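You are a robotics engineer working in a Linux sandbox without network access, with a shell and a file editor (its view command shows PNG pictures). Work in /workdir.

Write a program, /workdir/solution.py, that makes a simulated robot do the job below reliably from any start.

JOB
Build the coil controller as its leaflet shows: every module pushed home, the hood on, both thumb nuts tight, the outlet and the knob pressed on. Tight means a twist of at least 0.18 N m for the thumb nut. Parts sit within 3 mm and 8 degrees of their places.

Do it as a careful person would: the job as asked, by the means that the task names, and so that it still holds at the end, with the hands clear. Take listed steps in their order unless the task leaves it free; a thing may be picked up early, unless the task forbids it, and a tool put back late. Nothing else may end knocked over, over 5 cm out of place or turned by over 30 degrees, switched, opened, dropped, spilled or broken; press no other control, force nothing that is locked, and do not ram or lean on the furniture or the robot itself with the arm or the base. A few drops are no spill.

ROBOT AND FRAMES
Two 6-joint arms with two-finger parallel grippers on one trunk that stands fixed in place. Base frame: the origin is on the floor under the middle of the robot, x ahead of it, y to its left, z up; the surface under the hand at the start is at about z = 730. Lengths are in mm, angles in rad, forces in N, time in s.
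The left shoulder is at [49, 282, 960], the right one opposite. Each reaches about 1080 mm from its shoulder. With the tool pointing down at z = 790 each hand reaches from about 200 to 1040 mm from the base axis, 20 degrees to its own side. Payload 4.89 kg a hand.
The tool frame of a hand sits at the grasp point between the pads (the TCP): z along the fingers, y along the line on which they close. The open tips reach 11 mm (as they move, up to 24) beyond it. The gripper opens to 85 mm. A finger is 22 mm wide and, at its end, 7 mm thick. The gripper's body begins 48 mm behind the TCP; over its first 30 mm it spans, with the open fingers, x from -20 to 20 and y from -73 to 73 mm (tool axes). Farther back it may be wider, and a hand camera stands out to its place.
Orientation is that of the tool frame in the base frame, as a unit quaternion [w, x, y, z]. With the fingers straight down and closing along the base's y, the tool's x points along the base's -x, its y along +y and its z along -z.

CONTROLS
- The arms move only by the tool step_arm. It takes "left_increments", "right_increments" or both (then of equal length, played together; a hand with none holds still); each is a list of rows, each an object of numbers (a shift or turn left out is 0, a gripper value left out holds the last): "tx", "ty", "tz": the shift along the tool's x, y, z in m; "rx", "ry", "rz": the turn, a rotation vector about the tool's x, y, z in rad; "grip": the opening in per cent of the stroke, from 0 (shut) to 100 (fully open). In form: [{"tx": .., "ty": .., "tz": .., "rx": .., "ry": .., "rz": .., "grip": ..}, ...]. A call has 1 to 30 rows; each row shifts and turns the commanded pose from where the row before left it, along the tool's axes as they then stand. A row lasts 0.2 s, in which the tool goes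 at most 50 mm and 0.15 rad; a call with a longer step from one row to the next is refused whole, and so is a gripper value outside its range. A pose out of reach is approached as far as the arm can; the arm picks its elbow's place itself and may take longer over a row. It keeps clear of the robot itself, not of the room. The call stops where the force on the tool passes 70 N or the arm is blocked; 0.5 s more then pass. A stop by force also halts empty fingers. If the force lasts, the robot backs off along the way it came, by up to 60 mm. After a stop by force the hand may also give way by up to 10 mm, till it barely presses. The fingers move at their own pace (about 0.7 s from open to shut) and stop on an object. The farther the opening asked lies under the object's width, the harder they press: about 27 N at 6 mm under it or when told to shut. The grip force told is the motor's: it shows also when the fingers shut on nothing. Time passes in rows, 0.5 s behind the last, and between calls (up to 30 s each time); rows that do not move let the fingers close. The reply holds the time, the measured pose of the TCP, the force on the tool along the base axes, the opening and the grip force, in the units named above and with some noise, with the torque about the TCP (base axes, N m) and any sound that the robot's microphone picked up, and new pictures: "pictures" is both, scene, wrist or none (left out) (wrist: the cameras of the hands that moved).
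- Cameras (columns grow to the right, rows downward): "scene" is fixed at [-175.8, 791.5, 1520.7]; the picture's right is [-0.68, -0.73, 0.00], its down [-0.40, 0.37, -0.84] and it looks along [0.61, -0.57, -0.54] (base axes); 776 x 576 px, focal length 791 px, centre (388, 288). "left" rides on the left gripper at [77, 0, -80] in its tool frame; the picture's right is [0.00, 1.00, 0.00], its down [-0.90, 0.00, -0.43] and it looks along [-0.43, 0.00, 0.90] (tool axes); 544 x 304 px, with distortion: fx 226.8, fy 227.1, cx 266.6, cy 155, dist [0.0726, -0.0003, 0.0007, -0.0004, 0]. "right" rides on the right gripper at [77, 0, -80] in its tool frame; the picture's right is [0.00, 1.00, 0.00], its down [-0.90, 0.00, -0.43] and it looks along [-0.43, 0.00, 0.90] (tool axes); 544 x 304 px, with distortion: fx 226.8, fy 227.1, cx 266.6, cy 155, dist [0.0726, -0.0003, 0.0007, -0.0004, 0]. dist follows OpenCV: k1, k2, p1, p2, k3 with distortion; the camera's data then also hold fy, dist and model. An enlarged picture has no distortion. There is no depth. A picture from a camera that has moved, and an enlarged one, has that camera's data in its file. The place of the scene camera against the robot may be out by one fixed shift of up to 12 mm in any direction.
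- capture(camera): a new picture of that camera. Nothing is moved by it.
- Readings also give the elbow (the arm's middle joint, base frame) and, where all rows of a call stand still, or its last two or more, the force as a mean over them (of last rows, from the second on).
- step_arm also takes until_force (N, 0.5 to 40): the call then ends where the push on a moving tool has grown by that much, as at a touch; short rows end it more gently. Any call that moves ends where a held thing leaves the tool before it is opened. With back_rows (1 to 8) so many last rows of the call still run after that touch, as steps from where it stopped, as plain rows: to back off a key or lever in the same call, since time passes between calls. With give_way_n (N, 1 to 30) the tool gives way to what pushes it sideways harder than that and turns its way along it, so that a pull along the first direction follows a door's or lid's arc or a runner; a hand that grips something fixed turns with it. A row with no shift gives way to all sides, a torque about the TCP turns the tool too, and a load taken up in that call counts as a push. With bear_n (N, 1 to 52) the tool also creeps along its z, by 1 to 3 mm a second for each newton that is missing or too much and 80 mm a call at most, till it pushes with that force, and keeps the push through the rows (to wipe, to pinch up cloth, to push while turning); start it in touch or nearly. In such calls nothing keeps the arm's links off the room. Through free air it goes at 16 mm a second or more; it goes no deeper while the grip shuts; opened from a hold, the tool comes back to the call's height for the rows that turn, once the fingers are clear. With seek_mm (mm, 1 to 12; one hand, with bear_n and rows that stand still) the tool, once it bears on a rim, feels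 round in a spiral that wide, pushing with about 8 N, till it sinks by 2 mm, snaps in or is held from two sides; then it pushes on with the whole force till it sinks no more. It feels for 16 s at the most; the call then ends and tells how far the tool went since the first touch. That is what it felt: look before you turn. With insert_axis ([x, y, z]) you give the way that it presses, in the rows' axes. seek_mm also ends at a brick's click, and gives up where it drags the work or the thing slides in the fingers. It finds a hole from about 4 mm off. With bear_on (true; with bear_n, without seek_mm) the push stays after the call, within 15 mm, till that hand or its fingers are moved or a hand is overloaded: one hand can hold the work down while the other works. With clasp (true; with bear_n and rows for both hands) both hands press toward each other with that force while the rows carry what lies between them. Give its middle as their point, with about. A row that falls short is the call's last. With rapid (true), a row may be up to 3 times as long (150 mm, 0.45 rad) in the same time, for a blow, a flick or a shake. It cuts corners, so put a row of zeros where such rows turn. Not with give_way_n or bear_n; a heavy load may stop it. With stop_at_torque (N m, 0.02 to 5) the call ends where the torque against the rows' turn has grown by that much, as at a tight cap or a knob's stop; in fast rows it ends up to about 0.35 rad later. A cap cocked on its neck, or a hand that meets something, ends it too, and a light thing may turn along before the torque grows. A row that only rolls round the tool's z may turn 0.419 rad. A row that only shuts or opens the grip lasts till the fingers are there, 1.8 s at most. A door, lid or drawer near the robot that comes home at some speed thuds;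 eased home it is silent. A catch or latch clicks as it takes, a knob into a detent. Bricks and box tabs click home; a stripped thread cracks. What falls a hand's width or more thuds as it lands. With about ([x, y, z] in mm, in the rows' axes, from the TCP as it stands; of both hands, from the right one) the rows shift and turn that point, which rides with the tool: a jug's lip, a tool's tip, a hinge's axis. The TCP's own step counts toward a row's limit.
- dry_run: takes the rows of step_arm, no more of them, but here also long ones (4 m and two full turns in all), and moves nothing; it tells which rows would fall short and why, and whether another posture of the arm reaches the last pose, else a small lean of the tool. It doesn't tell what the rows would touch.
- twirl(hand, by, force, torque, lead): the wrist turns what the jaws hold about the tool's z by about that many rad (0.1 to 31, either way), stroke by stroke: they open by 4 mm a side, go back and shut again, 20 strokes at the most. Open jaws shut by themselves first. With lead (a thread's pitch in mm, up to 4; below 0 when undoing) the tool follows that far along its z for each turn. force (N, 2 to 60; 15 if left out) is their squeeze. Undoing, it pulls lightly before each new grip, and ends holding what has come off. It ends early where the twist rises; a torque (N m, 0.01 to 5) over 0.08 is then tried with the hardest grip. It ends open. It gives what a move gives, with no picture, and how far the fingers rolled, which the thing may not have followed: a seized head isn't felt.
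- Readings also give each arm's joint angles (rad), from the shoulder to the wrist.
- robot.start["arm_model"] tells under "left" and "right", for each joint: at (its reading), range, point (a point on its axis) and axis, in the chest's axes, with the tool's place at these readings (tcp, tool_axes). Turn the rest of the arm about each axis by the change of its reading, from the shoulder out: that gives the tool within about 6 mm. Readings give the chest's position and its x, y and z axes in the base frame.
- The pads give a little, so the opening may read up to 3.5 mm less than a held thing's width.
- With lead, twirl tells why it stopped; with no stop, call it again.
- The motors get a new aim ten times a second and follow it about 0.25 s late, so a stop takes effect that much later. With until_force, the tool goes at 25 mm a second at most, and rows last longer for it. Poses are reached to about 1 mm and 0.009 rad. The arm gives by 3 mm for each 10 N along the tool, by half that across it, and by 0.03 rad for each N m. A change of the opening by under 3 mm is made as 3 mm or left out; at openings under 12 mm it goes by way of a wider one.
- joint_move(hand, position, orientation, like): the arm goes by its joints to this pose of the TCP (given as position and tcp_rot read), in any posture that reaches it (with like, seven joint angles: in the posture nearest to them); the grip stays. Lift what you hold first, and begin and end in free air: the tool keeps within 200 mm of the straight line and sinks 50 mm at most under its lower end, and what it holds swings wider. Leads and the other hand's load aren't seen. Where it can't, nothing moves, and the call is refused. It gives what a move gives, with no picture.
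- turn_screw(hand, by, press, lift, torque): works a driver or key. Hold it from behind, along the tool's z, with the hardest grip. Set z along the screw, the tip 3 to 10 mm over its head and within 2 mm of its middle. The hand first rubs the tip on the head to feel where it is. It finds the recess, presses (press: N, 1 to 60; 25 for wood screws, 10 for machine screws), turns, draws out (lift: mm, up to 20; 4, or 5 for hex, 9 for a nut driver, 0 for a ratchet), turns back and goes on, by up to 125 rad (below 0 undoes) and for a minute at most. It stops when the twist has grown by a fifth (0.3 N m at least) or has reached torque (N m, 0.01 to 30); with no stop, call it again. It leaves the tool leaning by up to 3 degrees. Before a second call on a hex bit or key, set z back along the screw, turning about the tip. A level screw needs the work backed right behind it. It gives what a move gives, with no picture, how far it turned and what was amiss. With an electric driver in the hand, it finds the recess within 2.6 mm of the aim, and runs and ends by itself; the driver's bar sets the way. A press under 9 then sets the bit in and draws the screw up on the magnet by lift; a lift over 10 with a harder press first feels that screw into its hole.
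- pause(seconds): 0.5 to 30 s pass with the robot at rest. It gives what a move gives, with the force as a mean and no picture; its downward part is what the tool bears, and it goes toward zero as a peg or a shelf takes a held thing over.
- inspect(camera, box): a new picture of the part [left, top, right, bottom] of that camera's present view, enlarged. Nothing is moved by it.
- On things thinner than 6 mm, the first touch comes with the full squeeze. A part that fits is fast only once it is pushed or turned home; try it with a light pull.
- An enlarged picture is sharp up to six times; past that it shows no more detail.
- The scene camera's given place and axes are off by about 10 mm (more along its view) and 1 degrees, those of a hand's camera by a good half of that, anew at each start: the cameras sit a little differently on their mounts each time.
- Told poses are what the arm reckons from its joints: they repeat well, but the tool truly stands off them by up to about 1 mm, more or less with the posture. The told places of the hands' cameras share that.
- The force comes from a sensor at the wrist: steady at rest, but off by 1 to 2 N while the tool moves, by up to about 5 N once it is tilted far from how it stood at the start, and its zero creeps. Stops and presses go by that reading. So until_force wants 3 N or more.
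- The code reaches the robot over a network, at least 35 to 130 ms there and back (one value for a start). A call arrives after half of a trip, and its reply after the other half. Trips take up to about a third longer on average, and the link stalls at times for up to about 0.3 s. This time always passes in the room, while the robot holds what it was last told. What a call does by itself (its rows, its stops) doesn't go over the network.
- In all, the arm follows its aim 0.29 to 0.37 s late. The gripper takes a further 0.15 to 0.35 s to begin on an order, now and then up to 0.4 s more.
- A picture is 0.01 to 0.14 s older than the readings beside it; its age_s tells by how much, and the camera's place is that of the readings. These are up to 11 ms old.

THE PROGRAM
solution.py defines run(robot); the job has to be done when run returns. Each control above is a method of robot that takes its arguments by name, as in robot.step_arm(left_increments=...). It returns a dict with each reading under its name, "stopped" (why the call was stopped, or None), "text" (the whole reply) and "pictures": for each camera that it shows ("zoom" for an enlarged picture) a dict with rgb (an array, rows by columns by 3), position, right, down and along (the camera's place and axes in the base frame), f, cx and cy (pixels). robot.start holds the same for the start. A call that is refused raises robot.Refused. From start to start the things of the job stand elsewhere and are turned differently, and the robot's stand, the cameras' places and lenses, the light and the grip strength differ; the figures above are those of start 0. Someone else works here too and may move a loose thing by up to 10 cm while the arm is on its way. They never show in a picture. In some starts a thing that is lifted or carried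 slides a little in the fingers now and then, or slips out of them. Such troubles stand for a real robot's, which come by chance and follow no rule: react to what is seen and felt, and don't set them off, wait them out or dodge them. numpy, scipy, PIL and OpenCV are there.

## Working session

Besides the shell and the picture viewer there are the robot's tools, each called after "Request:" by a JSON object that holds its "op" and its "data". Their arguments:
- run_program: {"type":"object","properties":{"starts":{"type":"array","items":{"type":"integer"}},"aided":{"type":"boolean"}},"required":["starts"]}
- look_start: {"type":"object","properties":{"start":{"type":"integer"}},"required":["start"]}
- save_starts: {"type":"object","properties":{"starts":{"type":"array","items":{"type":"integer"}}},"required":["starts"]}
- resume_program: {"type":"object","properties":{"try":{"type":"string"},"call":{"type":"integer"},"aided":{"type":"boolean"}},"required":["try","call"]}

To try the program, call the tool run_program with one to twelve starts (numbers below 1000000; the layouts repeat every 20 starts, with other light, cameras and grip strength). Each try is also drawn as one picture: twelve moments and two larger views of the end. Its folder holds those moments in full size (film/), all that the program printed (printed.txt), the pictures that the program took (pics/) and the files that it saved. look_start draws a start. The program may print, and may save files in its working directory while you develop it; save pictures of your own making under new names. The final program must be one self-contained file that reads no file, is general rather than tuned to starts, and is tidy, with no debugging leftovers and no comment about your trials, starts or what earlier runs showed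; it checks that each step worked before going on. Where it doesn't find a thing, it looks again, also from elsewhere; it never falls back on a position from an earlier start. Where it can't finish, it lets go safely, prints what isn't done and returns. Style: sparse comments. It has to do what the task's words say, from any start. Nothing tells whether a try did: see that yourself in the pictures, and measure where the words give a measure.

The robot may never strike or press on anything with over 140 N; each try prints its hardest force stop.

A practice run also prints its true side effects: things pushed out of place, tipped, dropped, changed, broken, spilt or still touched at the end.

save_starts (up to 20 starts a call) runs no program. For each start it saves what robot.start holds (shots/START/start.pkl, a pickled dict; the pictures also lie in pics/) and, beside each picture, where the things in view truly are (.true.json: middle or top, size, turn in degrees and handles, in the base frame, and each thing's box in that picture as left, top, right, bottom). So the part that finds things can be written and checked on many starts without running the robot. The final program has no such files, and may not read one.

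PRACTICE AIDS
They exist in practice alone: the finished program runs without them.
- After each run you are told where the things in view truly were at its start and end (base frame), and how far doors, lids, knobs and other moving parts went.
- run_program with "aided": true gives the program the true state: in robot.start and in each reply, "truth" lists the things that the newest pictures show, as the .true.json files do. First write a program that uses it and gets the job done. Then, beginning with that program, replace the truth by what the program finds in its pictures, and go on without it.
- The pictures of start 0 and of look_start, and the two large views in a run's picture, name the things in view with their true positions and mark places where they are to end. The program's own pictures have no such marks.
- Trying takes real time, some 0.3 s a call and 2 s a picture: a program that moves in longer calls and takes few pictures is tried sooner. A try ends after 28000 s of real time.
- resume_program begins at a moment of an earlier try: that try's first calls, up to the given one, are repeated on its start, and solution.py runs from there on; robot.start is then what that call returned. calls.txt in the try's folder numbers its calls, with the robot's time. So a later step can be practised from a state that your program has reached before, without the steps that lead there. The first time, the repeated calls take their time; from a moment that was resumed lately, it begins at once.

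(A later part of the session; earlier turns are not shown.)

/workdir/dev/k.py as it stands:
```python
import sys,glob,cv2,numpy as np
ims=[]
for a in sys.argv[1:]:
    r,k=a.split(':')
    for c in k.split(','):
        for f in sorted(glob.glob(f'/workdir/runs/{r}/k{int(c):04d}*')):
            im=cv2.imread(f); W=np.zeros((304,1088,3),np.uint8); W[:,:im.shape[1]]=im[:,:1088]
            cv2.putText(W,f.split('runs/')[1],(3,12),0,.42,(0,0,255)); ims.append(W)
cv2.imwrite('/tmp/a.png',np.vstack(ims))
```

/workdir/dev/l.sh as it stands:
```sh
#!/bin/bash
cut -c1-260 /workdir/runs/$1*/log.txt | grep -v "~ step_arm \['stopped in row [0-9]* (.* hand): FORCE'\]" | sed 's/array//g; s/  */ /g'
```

```bash
cd /workdir && dev/l.sh 011_start9 | sed -n '/356 t700. FITTED/,/467 t905/p' | grep -v anchor | cut -c1-200; dev/l.sh 011_start1 | sed -n '/FITTED power/,/FITTED probe/p' | grep -v anchor | cut -c1-200; python3 dev/k.py 011_start9:362,372 011_start1:236,251
```

```text
[356 t700] FITTED fuse
[358 t703] grasp probe module left pass 5.34 [ 0. 19.93 1. 1.21 1.21 -1.21] 29.0
[362 t716] pick probe module 0.51 0.76 1.0
[366 t724] TROUBLE the left hand missed the probe module
[370 t732] not there probe module [509.13 196.1 730. ] 0.2
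[372 t734] sightings probe module [([568., 142., 737.])]
[377 t742] examine probe module [567.35 155.67 738.78 1.65 -0.01 -0.02] [0.71 0.72] 1.0 0.97
[377 t742] grasp probe module left pass 8.84 [ 0. 19.93 1. 1.21 1.21 -1.21] 29.0
[381 t751] pick probe module 0.43 0.78 1.0
[383 t756] took 20.0 [-0.46 -0.48 0.75 -0. 0.01 -0.01]
[390 t768] sight probe module [ 1.35 -0.27 0.37 -0.01 -0.08 -0.01] [0.57 0.82]
[393 t774] taken over 14.8 10 [-0.09 -0.39 0.61 0. -0. -0. ] [ 2.2 -0.1 -0.2]
[403 t797] sight probe module [-0.69 -0.37 0.16 -0. 0.01 -0.03] [0.59 0.71]
[407 t800] sight probe module [ 0.07 0.3 -0.36 0.01 -0. -0.01] [0.62 0.76]
[411 t806] contact [-0.39 0.5 -7.6 0. 0. 0. ]
[412 t808] ~ step_arm ['heard: snap']
[412 t808] bear 14 0.41 [-5.5 -1.1 13.9]
[417 t813] home probe module [ 0.4 -0.29 -0.62 -0.01 -0.02 -0.02] [0.82 0.73]
[417 t813] FITTED probe module
[419 t815] TROUBLE the fingers find no room at the control card
[427 t835] examine control card [674.28 415.45 749.66 -0. -2.68 -1.63] [0.67 0.77] 0.61 0.83
[427 t835] grasp control card left pass 12.85 [ 0. 17.62 22.93 1.46 1.46 -1.02] 55.0
[431 t846] pick control card 0.42 0.86 0.15
[433 t850] took 46.1 [ 0.56 0.42 -0.15 0. 0. -0. ]
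[440 t863] sight control card [ 0.08 0.23 0.11 0.02 -0. 0.01] [0.74 0.79]
[443 t869] taken over 12.1 10 [-0.44 -0.02 -0.06 0. 0. 0. ] [1.3 0. 0.1]
[453 t888] sight control card [-0.6 -0.16 0.03 -0.01 -0.01 -0.01] [0.7 0.73]
[457 t892] sight control card [ 0.02 -0.25 -0.12 -0. -0. -0.01] [0.78 0.73]
[461 t898] contact [-0.39 -0.02 -6.11 -0. -0. 0. ]
[462 t901] ~ step_arm ['heard: snap']
[462 t901] bear 14 0.2 [-3.7 -3.2 14.8]
[225 t436] FITTED power module
[227 t438] grasp fuse left move 12.58 [ 1.77 20.26 22.39 1.51 0.7 -0.99] 24.0
[231 t452] pick fuse 0.32 0.65 1.0
[233 t457] took 15.2 [0.07 0.38 1.16 0.01 0.01 0. ]
[247 t484] examine fuse [428.79 176.9 736.94 1.52 0.45 0.26] [0.76 0.75] 1.0 1.0
[247 t484] grasp fuse left pass 7.28 [-2.5 20.05 -1. 1.12 1.26 -1.12] 24.0
[251 t504] pick fuse 0.91 0.7 1.0
[253 t508] took 14.7 [ 0.59 0.72 0.14 -0. -0. 0. ]
[260 t518] sight fuse [ 1.75 0.13 -1.55 -0. 0.01 -0.02] [0.57 0.76]
[260 t518] TROUBLE the fuse leaves no room for the other hand
[274 t547] examine fuse [442.8 22.48 738.14 1.6 0.01 0.01] [0.69 0.83] 1.0 0.99
[274 t547] grasp fuse left pass 7.01 [-0.02 18.7 -1. 1.21 1.21 -1.21] 24.0
[278 t568] pick fuse 1.12 0.67 1.0
[280 t573] took 14.7 [ 0.44 -0.47 -0.44 0.01 0. -0. ]
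[287 t582] sight fuse [ 0.41 0.1 -0.33 -0. -0.02 0.02] [0.57 0.8 ]
[290 t589] taken over 14.7 10 [ 0.4 0.07 -0.28 0. -0. -0. ] [ 0.9 -1.6 -1. ]
[299 t607] sight fuse [ 1.05 -0.92 -0.54 -0.03 -0.04 -0. ] [0.55 0.64]
[304 t611] sight fuse [-1.19 -0.14 0.04 0. 0.04 0. ] [0.54 0.67]
[308 t613] sight fuse [ 0.68 -0.43 0.05 -0.02 -0.03 0. ] [0.57 0.64]
[311 t614] sight fuse [ 0.35 0.08 0.36 0.01 -0.01 -0. ] [0.57 0.69]
[314 t619] contact [-0.35 -0.12 -8.21 -0. -0. -0. ]
[315 t621] ~ step_arm ['heard: snap']
[315 t621] bear 14 -0.51 [-3.4 1.3 12.7]
[320 t626] home fuse [-0.4 0.07 -0.95 0.03 -0.02 0. ] [0.71 0.76]
[320 t626] FITTED fuse
[322 t628] grasp probe module left fit 0.02 [ 0. 0. 34.2 0. 3.14 -0. ] 24.0
[326 t636] pick probe module 0.87 0.44 0.69
[328 t641] took 14.7 [-0.56 -0. 0.67 0. -0. 0. ]
[335 t652] sight probe module [ 6.53 0.23 -0.24 0.01 -0.02 0.01] [0.74 0.66]
[340 t656] sight probe module [ 0.28 0.06 0. 0. 0.01 -0. ] [0.81 0.75]
[343 t661] contact [-0.53 -0.24 -6.99 -0. -0. 0.01]
[344 t663] ~ step_arm ['heard: snap']
[344 t663] bear 14 0.19 [-3.4 2.5 13. ]
[349 t668] home probe module [ 0.26 -0.26 -0.23 0. -0. -0.01] [0.86 0.74]
[349 t668] FITTED probe module
[217 t435] FITTED power module
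[219 t438] grasp fuse left pass 7.8 [ 3.97 19.81 -1. 1.06 -1.3 1.06] 24.0
[223 t457] pick fuse 0.62 0.68 1.0
[225 t462] took 14.7 [-0.82 -0.32 0.37 0. -0. 0.01]
[232 t474] sight fuse [ 1.31 -0.05 -2.01 0. -0.04 0.01] [0.52 0.77]
[235 t480] taken over 14.7 10 [-0.26 0.56 0.08 0.01 0. 0. ] [ 0.6 1.7 -1.3]
[244 t499] sight fuse [ 1.04 -1. 0.02 -0.04 -0.03 -0. ] [0.48 0.66]
[249 t503] sight fuse [-0.23 -0.04 0.07 0. -0. -0. ] [0.49 0.69]
[250 t505] contact [-0.22 -0.32 -8.19 -0. -0. 0. ]
[251 t508] ~ step_arm ['heard: snap']
[251 t508] bear 14 -0.51 [-3.1 0.6 13.2]
[256 t512] home fuse [-0.17 -0.12 -1.14 0. -0.01 0. ] [0.66 0.78]
[256 t512] FITTED fuse
[258 t515] grasp probe module left move 10.31 [ 0. 19.93 29. 1.21 1.21 -1.21] 25.0
[262 t526] pick probe module 0.65 0.86 1.0
[264 t531] took 19.8 [0.33 0.06 0.48 0. 0.01 0.01]
[279 t561] examine probe module [459.7 201.98 736.93 1.48 -0.59 -0.56] [0.91 0.76] 1.0 0.99
[279 t561] grasp probe module left pass 5.32 [ 0. 19.93 1. 1.21 1.21 -1.21] 29.0
[283 t571] pick probe module 0.25 0.83 1.0
[285 t575] took 19.8 [ 0.46 0.54 0.13 -0. -0. 0. ]
[292 t588] sight probe module [ 0.05 1.35 -1.91 0.08 0.05 0.01] [0.76 0.73]
[295 t594] taken over 16.0 10 [ 0.04 0.16 0.04 0. 0. -0.01] [-1. 2.1 -1.4]
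[305 t618] sight probe module [ 0.53 -0.15 -1.26 -0.01 -0.02 -0.03] [0.6 0.8]
[310 t622] sight probe module [-0.14 -0.12 -0.14 -0. -0. -0.01] [0.59 0.75]
[314 t629] contact [-0.16 -0.11 -7.49 0. 0.01 -0. ]
[315 t632] ~ step_arm ['heard: snap']
[315 t632] bear 14 0.39 [-3.5 -1.7 15. ]
[320 t636] home probe module [ 0.12 -0.21 -0.66 -0. -0.03 -0.02] [0.78 0.75]
[320 t636] FITTED probe module
[209 t414] FITTED power module
[211 t416] grasp fuse left move 15.0 [-6.33 19.56 25.02 1.34 0.91 -0.74] 24.0
[215 t430] pick fuse 0.58 0.69 1.0
[217 t435] took 15.7 [-0.51 0.08 0.26 -0. 0. -0. ]
[232 t465] examine fuse [500.1 360.02 737.26 1.49 -0.59 -0.46] [0.81 0.72] 1.0 0.99
[232 t465] grasp fuse left pass 7.29 [ 1.62 20.14 -1. 1.27 1.17 -1.27] 24.0
[236 t489] pick fuse 0.57 0.72 1.0
[238 t493] took 14.8 [ 0.25 -0.4 0.17 -0. -0. 0.01]
[245 t503] sight fuse [ 0.88 -0.03 -1.27 -0. -0. 0.02] [0.59 0.84]
[248 t510] taken over 14.8 10 [-0.47 -0.3 0.19 0. 0. 0. ] [ 0.1 -0.9 -0.1]
[257 t528] sight fuse [-1.91 1.23 -1.41 0.03 0.05 0. ] [0.47 0.72]
[264 t545] sight fuse [ 1.01 -0.39 0.97 -0.01 -0.04 0. ] [0.55 0.72]
[271 t562] sight fuse [-1.35 0.84 -0.73 0.04 0.06 -0. ] [0.51 0.77]
[278 t579] sight fuse [ 0.94 -0.43 1. -0.04 -0.05 0. ] [0.54 0.72]
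[285 t595] sight fuse [-1.07 0.53 -0.64 0.04 0.06 0. ] [0.48 0.75]
[292 t612] sight fuse [ 0.9 -0.69 0.82 -0.04 -0.05 -0. ] [0.51 0.7 ]
[293 t614] TROUBLE the fuse could not be lined up
[307 t637] examine fuse [501.15 26.58 736.81 0. -0.05 -0.01] [0.87 0.83] 1.0 0.98
[307 t637] grasp fuse right fit 0.53 [ 0. 0. 34.2 0. 3.14 -0. ] 24.0
[311 t645] pick fuse 0.72 0.61 1.0
[313 t650] took 14.8 [-0.21 -0.44 0.07 -0. -0. -0. ]
[320 t665] sight fuse [-0.72 1.84 -2.54 0.05 0.03 -0. ] [0.47 0.73]
[327 t682] sight fuse [ 1.46 -0.68 0.66 -0.02 -0.05 0. ] [0.55 0.71]
[334 t698] sight fuse [-1.19 0.65 -0.52 -0. 0.04 -0. ] [0.49 0.75]
[341 t715] sight fuse [ 0.99 -0.7 0.88 -0.02 -0.03 0. ] [0.49 0.72]
[348 t732] sight fuse [-1.22 0.32 -0.88 0.02 0.05 0. ] [0.47 0.76]
[355 t748] sight fuse [ 1.13 -0.22 1.03 -0.01 -0.04 -0. ] [0.57 0.71]
[355 t748] TROUBLE the fuse could not be lined up
[369 t775] examine fuse [501.61 25.81 736.98 0.01 -0.05 -0. ] [0.83 0.82] 1.0 0.98
[369 t775] grasp fuse right fit 0.53 [ 0. 0. 34.2 0. 3.14 -0. ] 24.0
[373 t782] pick fuse 0.71 0.62 1.0
[375 t787] took 14.8 [ 0.77 -0.31 -0.22 -0. 0. -0. ]
[382 t802] sight fuse [-1.71 1. -2.07 0.01 0.02 -0. ] [0.52 0.74]
[389 t819] sight fuse [ 1.15 -0.63 0.51 -0. -0.03 -0. ] [0.55 0.7 ]
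[396 t836] sight fuse [-1.07 0.77 -0.78 0.01 0.03 -0. ] [0.47 0.73]
[403 t853] sight fuse [ 0.7 -0.37 1.3 -0.01 -0.04 -0. ] [0.55 0.74]
[410 t869] sight fuse [-0.96 0.21 -1.12 0.01 0.04 -0. ] [0.52 0.72]
[417 t886] sight fuse [ 1.48 -0.09 1.05 -0.01 -0.05 -0. ] [0.54 0.7 ]
[417 t886] TROUBLE the fuse could not be lined up
[431 t911] examine fuse [501.66 24.09 736.54 -0. -0.05 0. ] [0.87 0.83] 1.0 0.98
[431 t911] grasp fuse right fit 0.53 [ 0. 0. 34.2 0. 3.14 -0. ] 24.0
[435 t918] pick fuse 0.64 0.65 1.0
[437 t923] took 14.8 [ 0.53 -0.78 -0.82 0.01 0. -0. ]
[444 t938] sight fuse [ 1.65 -0.6 -0.73 -0.02 -0.06 -0. ] [0.55 0.61]
[449 t942] sight fuse [-1.95 0.97 -0.93 0.03 0.05 0. ] [0.46 0.62]
[453 t947] sight fuse [-1.11 0.34 0.06 0.01 0.04 0. ] [0.51 0.6 ]
[460 t964] sight fuse [ 1.34 0.48 1.05 0.01 -0.04 0. ] [0.56 0.72]
[467 t981] sight fuse [-1.07 0.4 -0.77 0.01 0.04 0. ] [0.47 0.75]
[474 t997] sight fuse [ 1.16 -0.43 0.89 -0.01 -0.05 0. ] [0.55 0.69]
[474 t997] TROUBLE the fuse could not be lined up
[488 t1022] examine fuse [501.47 24.44 736.83 -0. -0.05 0. ] [0.86 0.83] 1.0 0.98
[488 t1022] grasp fuse right fit 0.53 [ 0. 0. 34.2 0. 3.14 -0. ] 24.0
[492 t1030] pick fuse 0.63 0.64 1.0
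[494 t1034] took 14.8 [ 0.21 -0.34 0.22 0.01 -0. -0. ]
[501 t1050] sight fuse [-0.65 1.01 -2.73 0.01 0.02 0. ] [0.47 0.72]
[508 t1066] sight fuse [ 0.82 -0.22 1.09 -0.01 -0.04 0. ] [0.53 0.73]
[515 t1083] sight fuse [-1.56 0.43 -0.97 0.01 0.05 -0. ] [0.49 0.74]
[522 t1100] sight fuse [ 1.3 -0.15 1.16 -0.01 -0.04 0. ] [0.52 0.72]
[529 t1116] sight fuse [-1.2 0.45 -0.66 0.03 0.06 0. ] [0.48 0.75]
[536 t1133] sight fuse [ 1.07 -0.36 0.82 -0.03 -0.06 -0. ] [0.53 0.72]
[536 t1133] TROUBLE the fuse could not be lined up
[550 t1158] examine fuse [501.69 25.65 736.74 0. -0.05 0. ] [0.88 0.83] 1.0 0.98
[550 t1158] grasp fuse right fit 0.53 [ 0. 0. 34.2 0. 3.14 -0. ] 24.0
[554 t1165] pick fuse 0.65 0.61 1.0
[556 t1170] took 14.8 [ 0.27 -1.08 0.32 0. 0. 0. ]
[563 t1185] sight fuse [-1.16 1.67 -2.6 0.03 0.03 -0. ] [0.47 0.71]
[570 t1202] sight fuse [ 1.17 -0.43 1.15 -0.01 -0.04 -0. ] [0.52 0.71]
[577 t1219] sight fuse [-1.12 0.29 -0.9 0.02 0.04 0. ] [0.47 0.75]
[584 t1235] sight fuse [ 1.28 -0.44 1.08 -0.03 -0.05 -0. ] [0.52 0.72]
[591 t1252] sight fuse [-1.05 0.26 -0.95 0.01 0.05 0. ] [0.52 0.74]
[598 t1269] sight fuse [ 0.75 -0.41 0.76 -0.01 -0.04 0. ] [0.53 0.73]
[598 t1269] TROUBLE the fuse could not be lined up
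[612 t1294] examine fuse [501.15 24.59 736.57 0. -0.05 -0. ] [0.89 0.84] 1.0 0.98
[612 t1294] grasp fuse right fit 0.53 [ 0. 0. 34.2 0. 3.14 -0. ] 24.0
[616 t1301] pick fuse 0.86 0.64 1.0
[618 t1306] took 14.8 [ 0.42 -0.24 0.09 0. 0. 0. ]
[625 t1321] sight fuse [ 0.9 -0.96 -1.89 -0.03 -0.02 -0. ] [0.51 0.73]
[629 t1324] sight fuse [-2.22 1.33 -0.81 0.04 0.04 -0. ] [0.53 0.64]
[636 t1341] sight fuse [ 1.07 0.33 0.89 -0.01 -0.04 0. ] [0.49 0.7 ]
[643 t1358] sight fuse [-0.88 0.34 -1.01 0.01 0.03 0. ] [0.51 0.72]
[650 t1375] sight fuse [ 1.02 -0.12 1.23 0.01 -0.03 0. ] [0.57 0.68]
[657 t1392] sight fuse [-1.04 0.08 -0.84 -0.01 0.03 0. ] [0.48 0.73]
[657 t1392] TROUBLE the fuse could not be lined up
[671 t1421] examine fuse [501.3 25.57 736.7 0.01 -0.05 -0. ] [0.85 0.83] 1.0 0.98
[671 t1421] grasp fuse right fit 0.53 [ 0. 0. 34.2 0. 3.14 -0. ] 24.0
[675 t1429] pick fuse 0.83 0.62 1.0
[677 t1433] took 14.8 [ 0.39 -0.02 -0.38 0. -0. -0. ]
[684 t1448] sight fuse [-1.57 1.22 -2.02 0.02 0.04 -0. ] [0.49 0.76]
[691 t1465] sight fuse [ 1.16 -0.29 0.88 -0.02 -0.06 0. ] [0.55 0.7 ]
[698 t1482] sight fuse [-1.19 0.07 -0.7 0.01 0.04 -0. ] [0.53 0.73]
[705 t1499] sight fuse [ 1.07 0.39 0.69 0.02 -0.03 0. ] [0.57 0.65]
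[712 t1515] sight fuse [-1.31 -0.57 -0.76 -0.01 0.03 0. ] [0.46 0.7 ]
[719 t1532] sight fuse [ 0.73 0.55 0.77 0.01 -0.01 0. ] [0.53 0.72]
[719 t1532] TROUBLE the fuse could not be lined up
[733 t1556] examine fuse [501.81 27. 736.84 0.01 -0.05 -0. ] [0.8 0.83] 1.0 0.98
[733 t1556] grasp fuse right fit 0.53 [ 0. 0. 34.2 0. 3.14 -0. ] 24.0
[737 t1564] pick fuse 0.67 0.62 1.0
[739 t1568] took 14.8 [-0.54 -0.24 0.16 -0. 0. -0. ]
[746 t1584] sight fuse [-0.11 1.45 -2.21 0.04 0.02 0. ] [0.47 0.76]
[753 t1600] sight fuse [ 0.81 -0.07 0.88 -0.02 -0.05 0. ] [0.54 0.72]
[760 t1617] sight fuse [-0.92 0.58 -1.39 0.01 0.05 0. ] [0.49 0.74]
[767 t1634] sight fuse [ 0.82 -0.95 1.17 -0.03 -0.05 0. ] [0.5 0.72]
[774 t1650] sight fuse [-1.15 0.84 -1.02 0.03 0.05 0. ] [0.48 0.75]
[781 t1667] sight fuse [ 1.43 -1.08 0.97 -0.04 -0.05 -0. ] [0.49 0.72]
[781 t1667] TROUBLE the fuse could not be lined up
[795 t1691] examine fuse [501.78 24.86 736.72 0. -0.05 0. ] [0.87 0.83] 1.0 0.98
[795 t1691] grasp fuse right fit 0.53 [ 0. 0. 34.2 0. 3.14 -0. ] 24.0
[799 t1699] pick fuse 0.76 0.63 1.0
[801 t1703] took 14.8 [-0.13 0.19 0.42 -0. -0. -0.01]
[808 t1719] sight fuse [-0.76 1.19 -2.68 0.02 0.05 -0. ] [0.47 0.76]
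[815 t1736] sight fuse [ 1.16 -0.27 0.79 -0.02 -0.06 0. ] [0.56 0.69]
[822 t1753] sight fuse [-1.21 0.06 -1.07 0.01 0.05 0. ] [0.48 0.73]
[829 t1770] sight fuse [ 0.75 -0.03 1.14 -0. -0.04 0. ] [0.51 0.7 ]
[836 t1786] sight fuse [-0.7 0.42 -1.38 0.01 0.03 0. ] [0.48 0.74]
[843 t1803] sight fuse [ 0.48 0.36 2.05 -0. -0.03 0. ] [0.55 0.73]
[843 t1803] TROUBLE the fuse could not be lined up
[857 t1827] examine fuse [501.22 25.7 736.76 -0. -0.05 0. ] [0.86 0.83] 1.0 0.98
[857 t1827] grasp fuse right fit 0.53 [ 0. 0. 34.2 0. 3.14 -0. ] 24.0
[861 t1835] pick fuse 0.65 0.64 1.0
[863 t1840] took 14.8 [ 0.65 -0.76 0.97 -0. 0. 0. ]
[870 t1855] sight fuse [-1.6 1.12 -3.64 0.01 0.03 -0. ] [0.53 0.73]
[877 t1871] sight fuse [ 1.6 -0.14 1.72 -0.01 -0.07 0. ] [0.65 0.66]
[884 t1888] sight fuse [-1.57 0.1 -1.27 0.01 0.07 0. ] [0.51 0.72]
[891 t1905] sight fuse [ 0.97 -0.18 0.96 -0.01 -0.05 0. ] [0.53 0.74]
[898 t1922] sight fuse [-1.01 0.05 -1.11 0.01 0.04 0. ] [0.49 0.72]
[905 t1938] sight fuse [ 1.1 0.05 1.01 -0.01 -0.04 -0. ] [0.54 0.71]
[905 t1938] TROUBLE the fuse could not be lined up
[915 t1960] rss 240 real 1819.42 cpu 138.92
```

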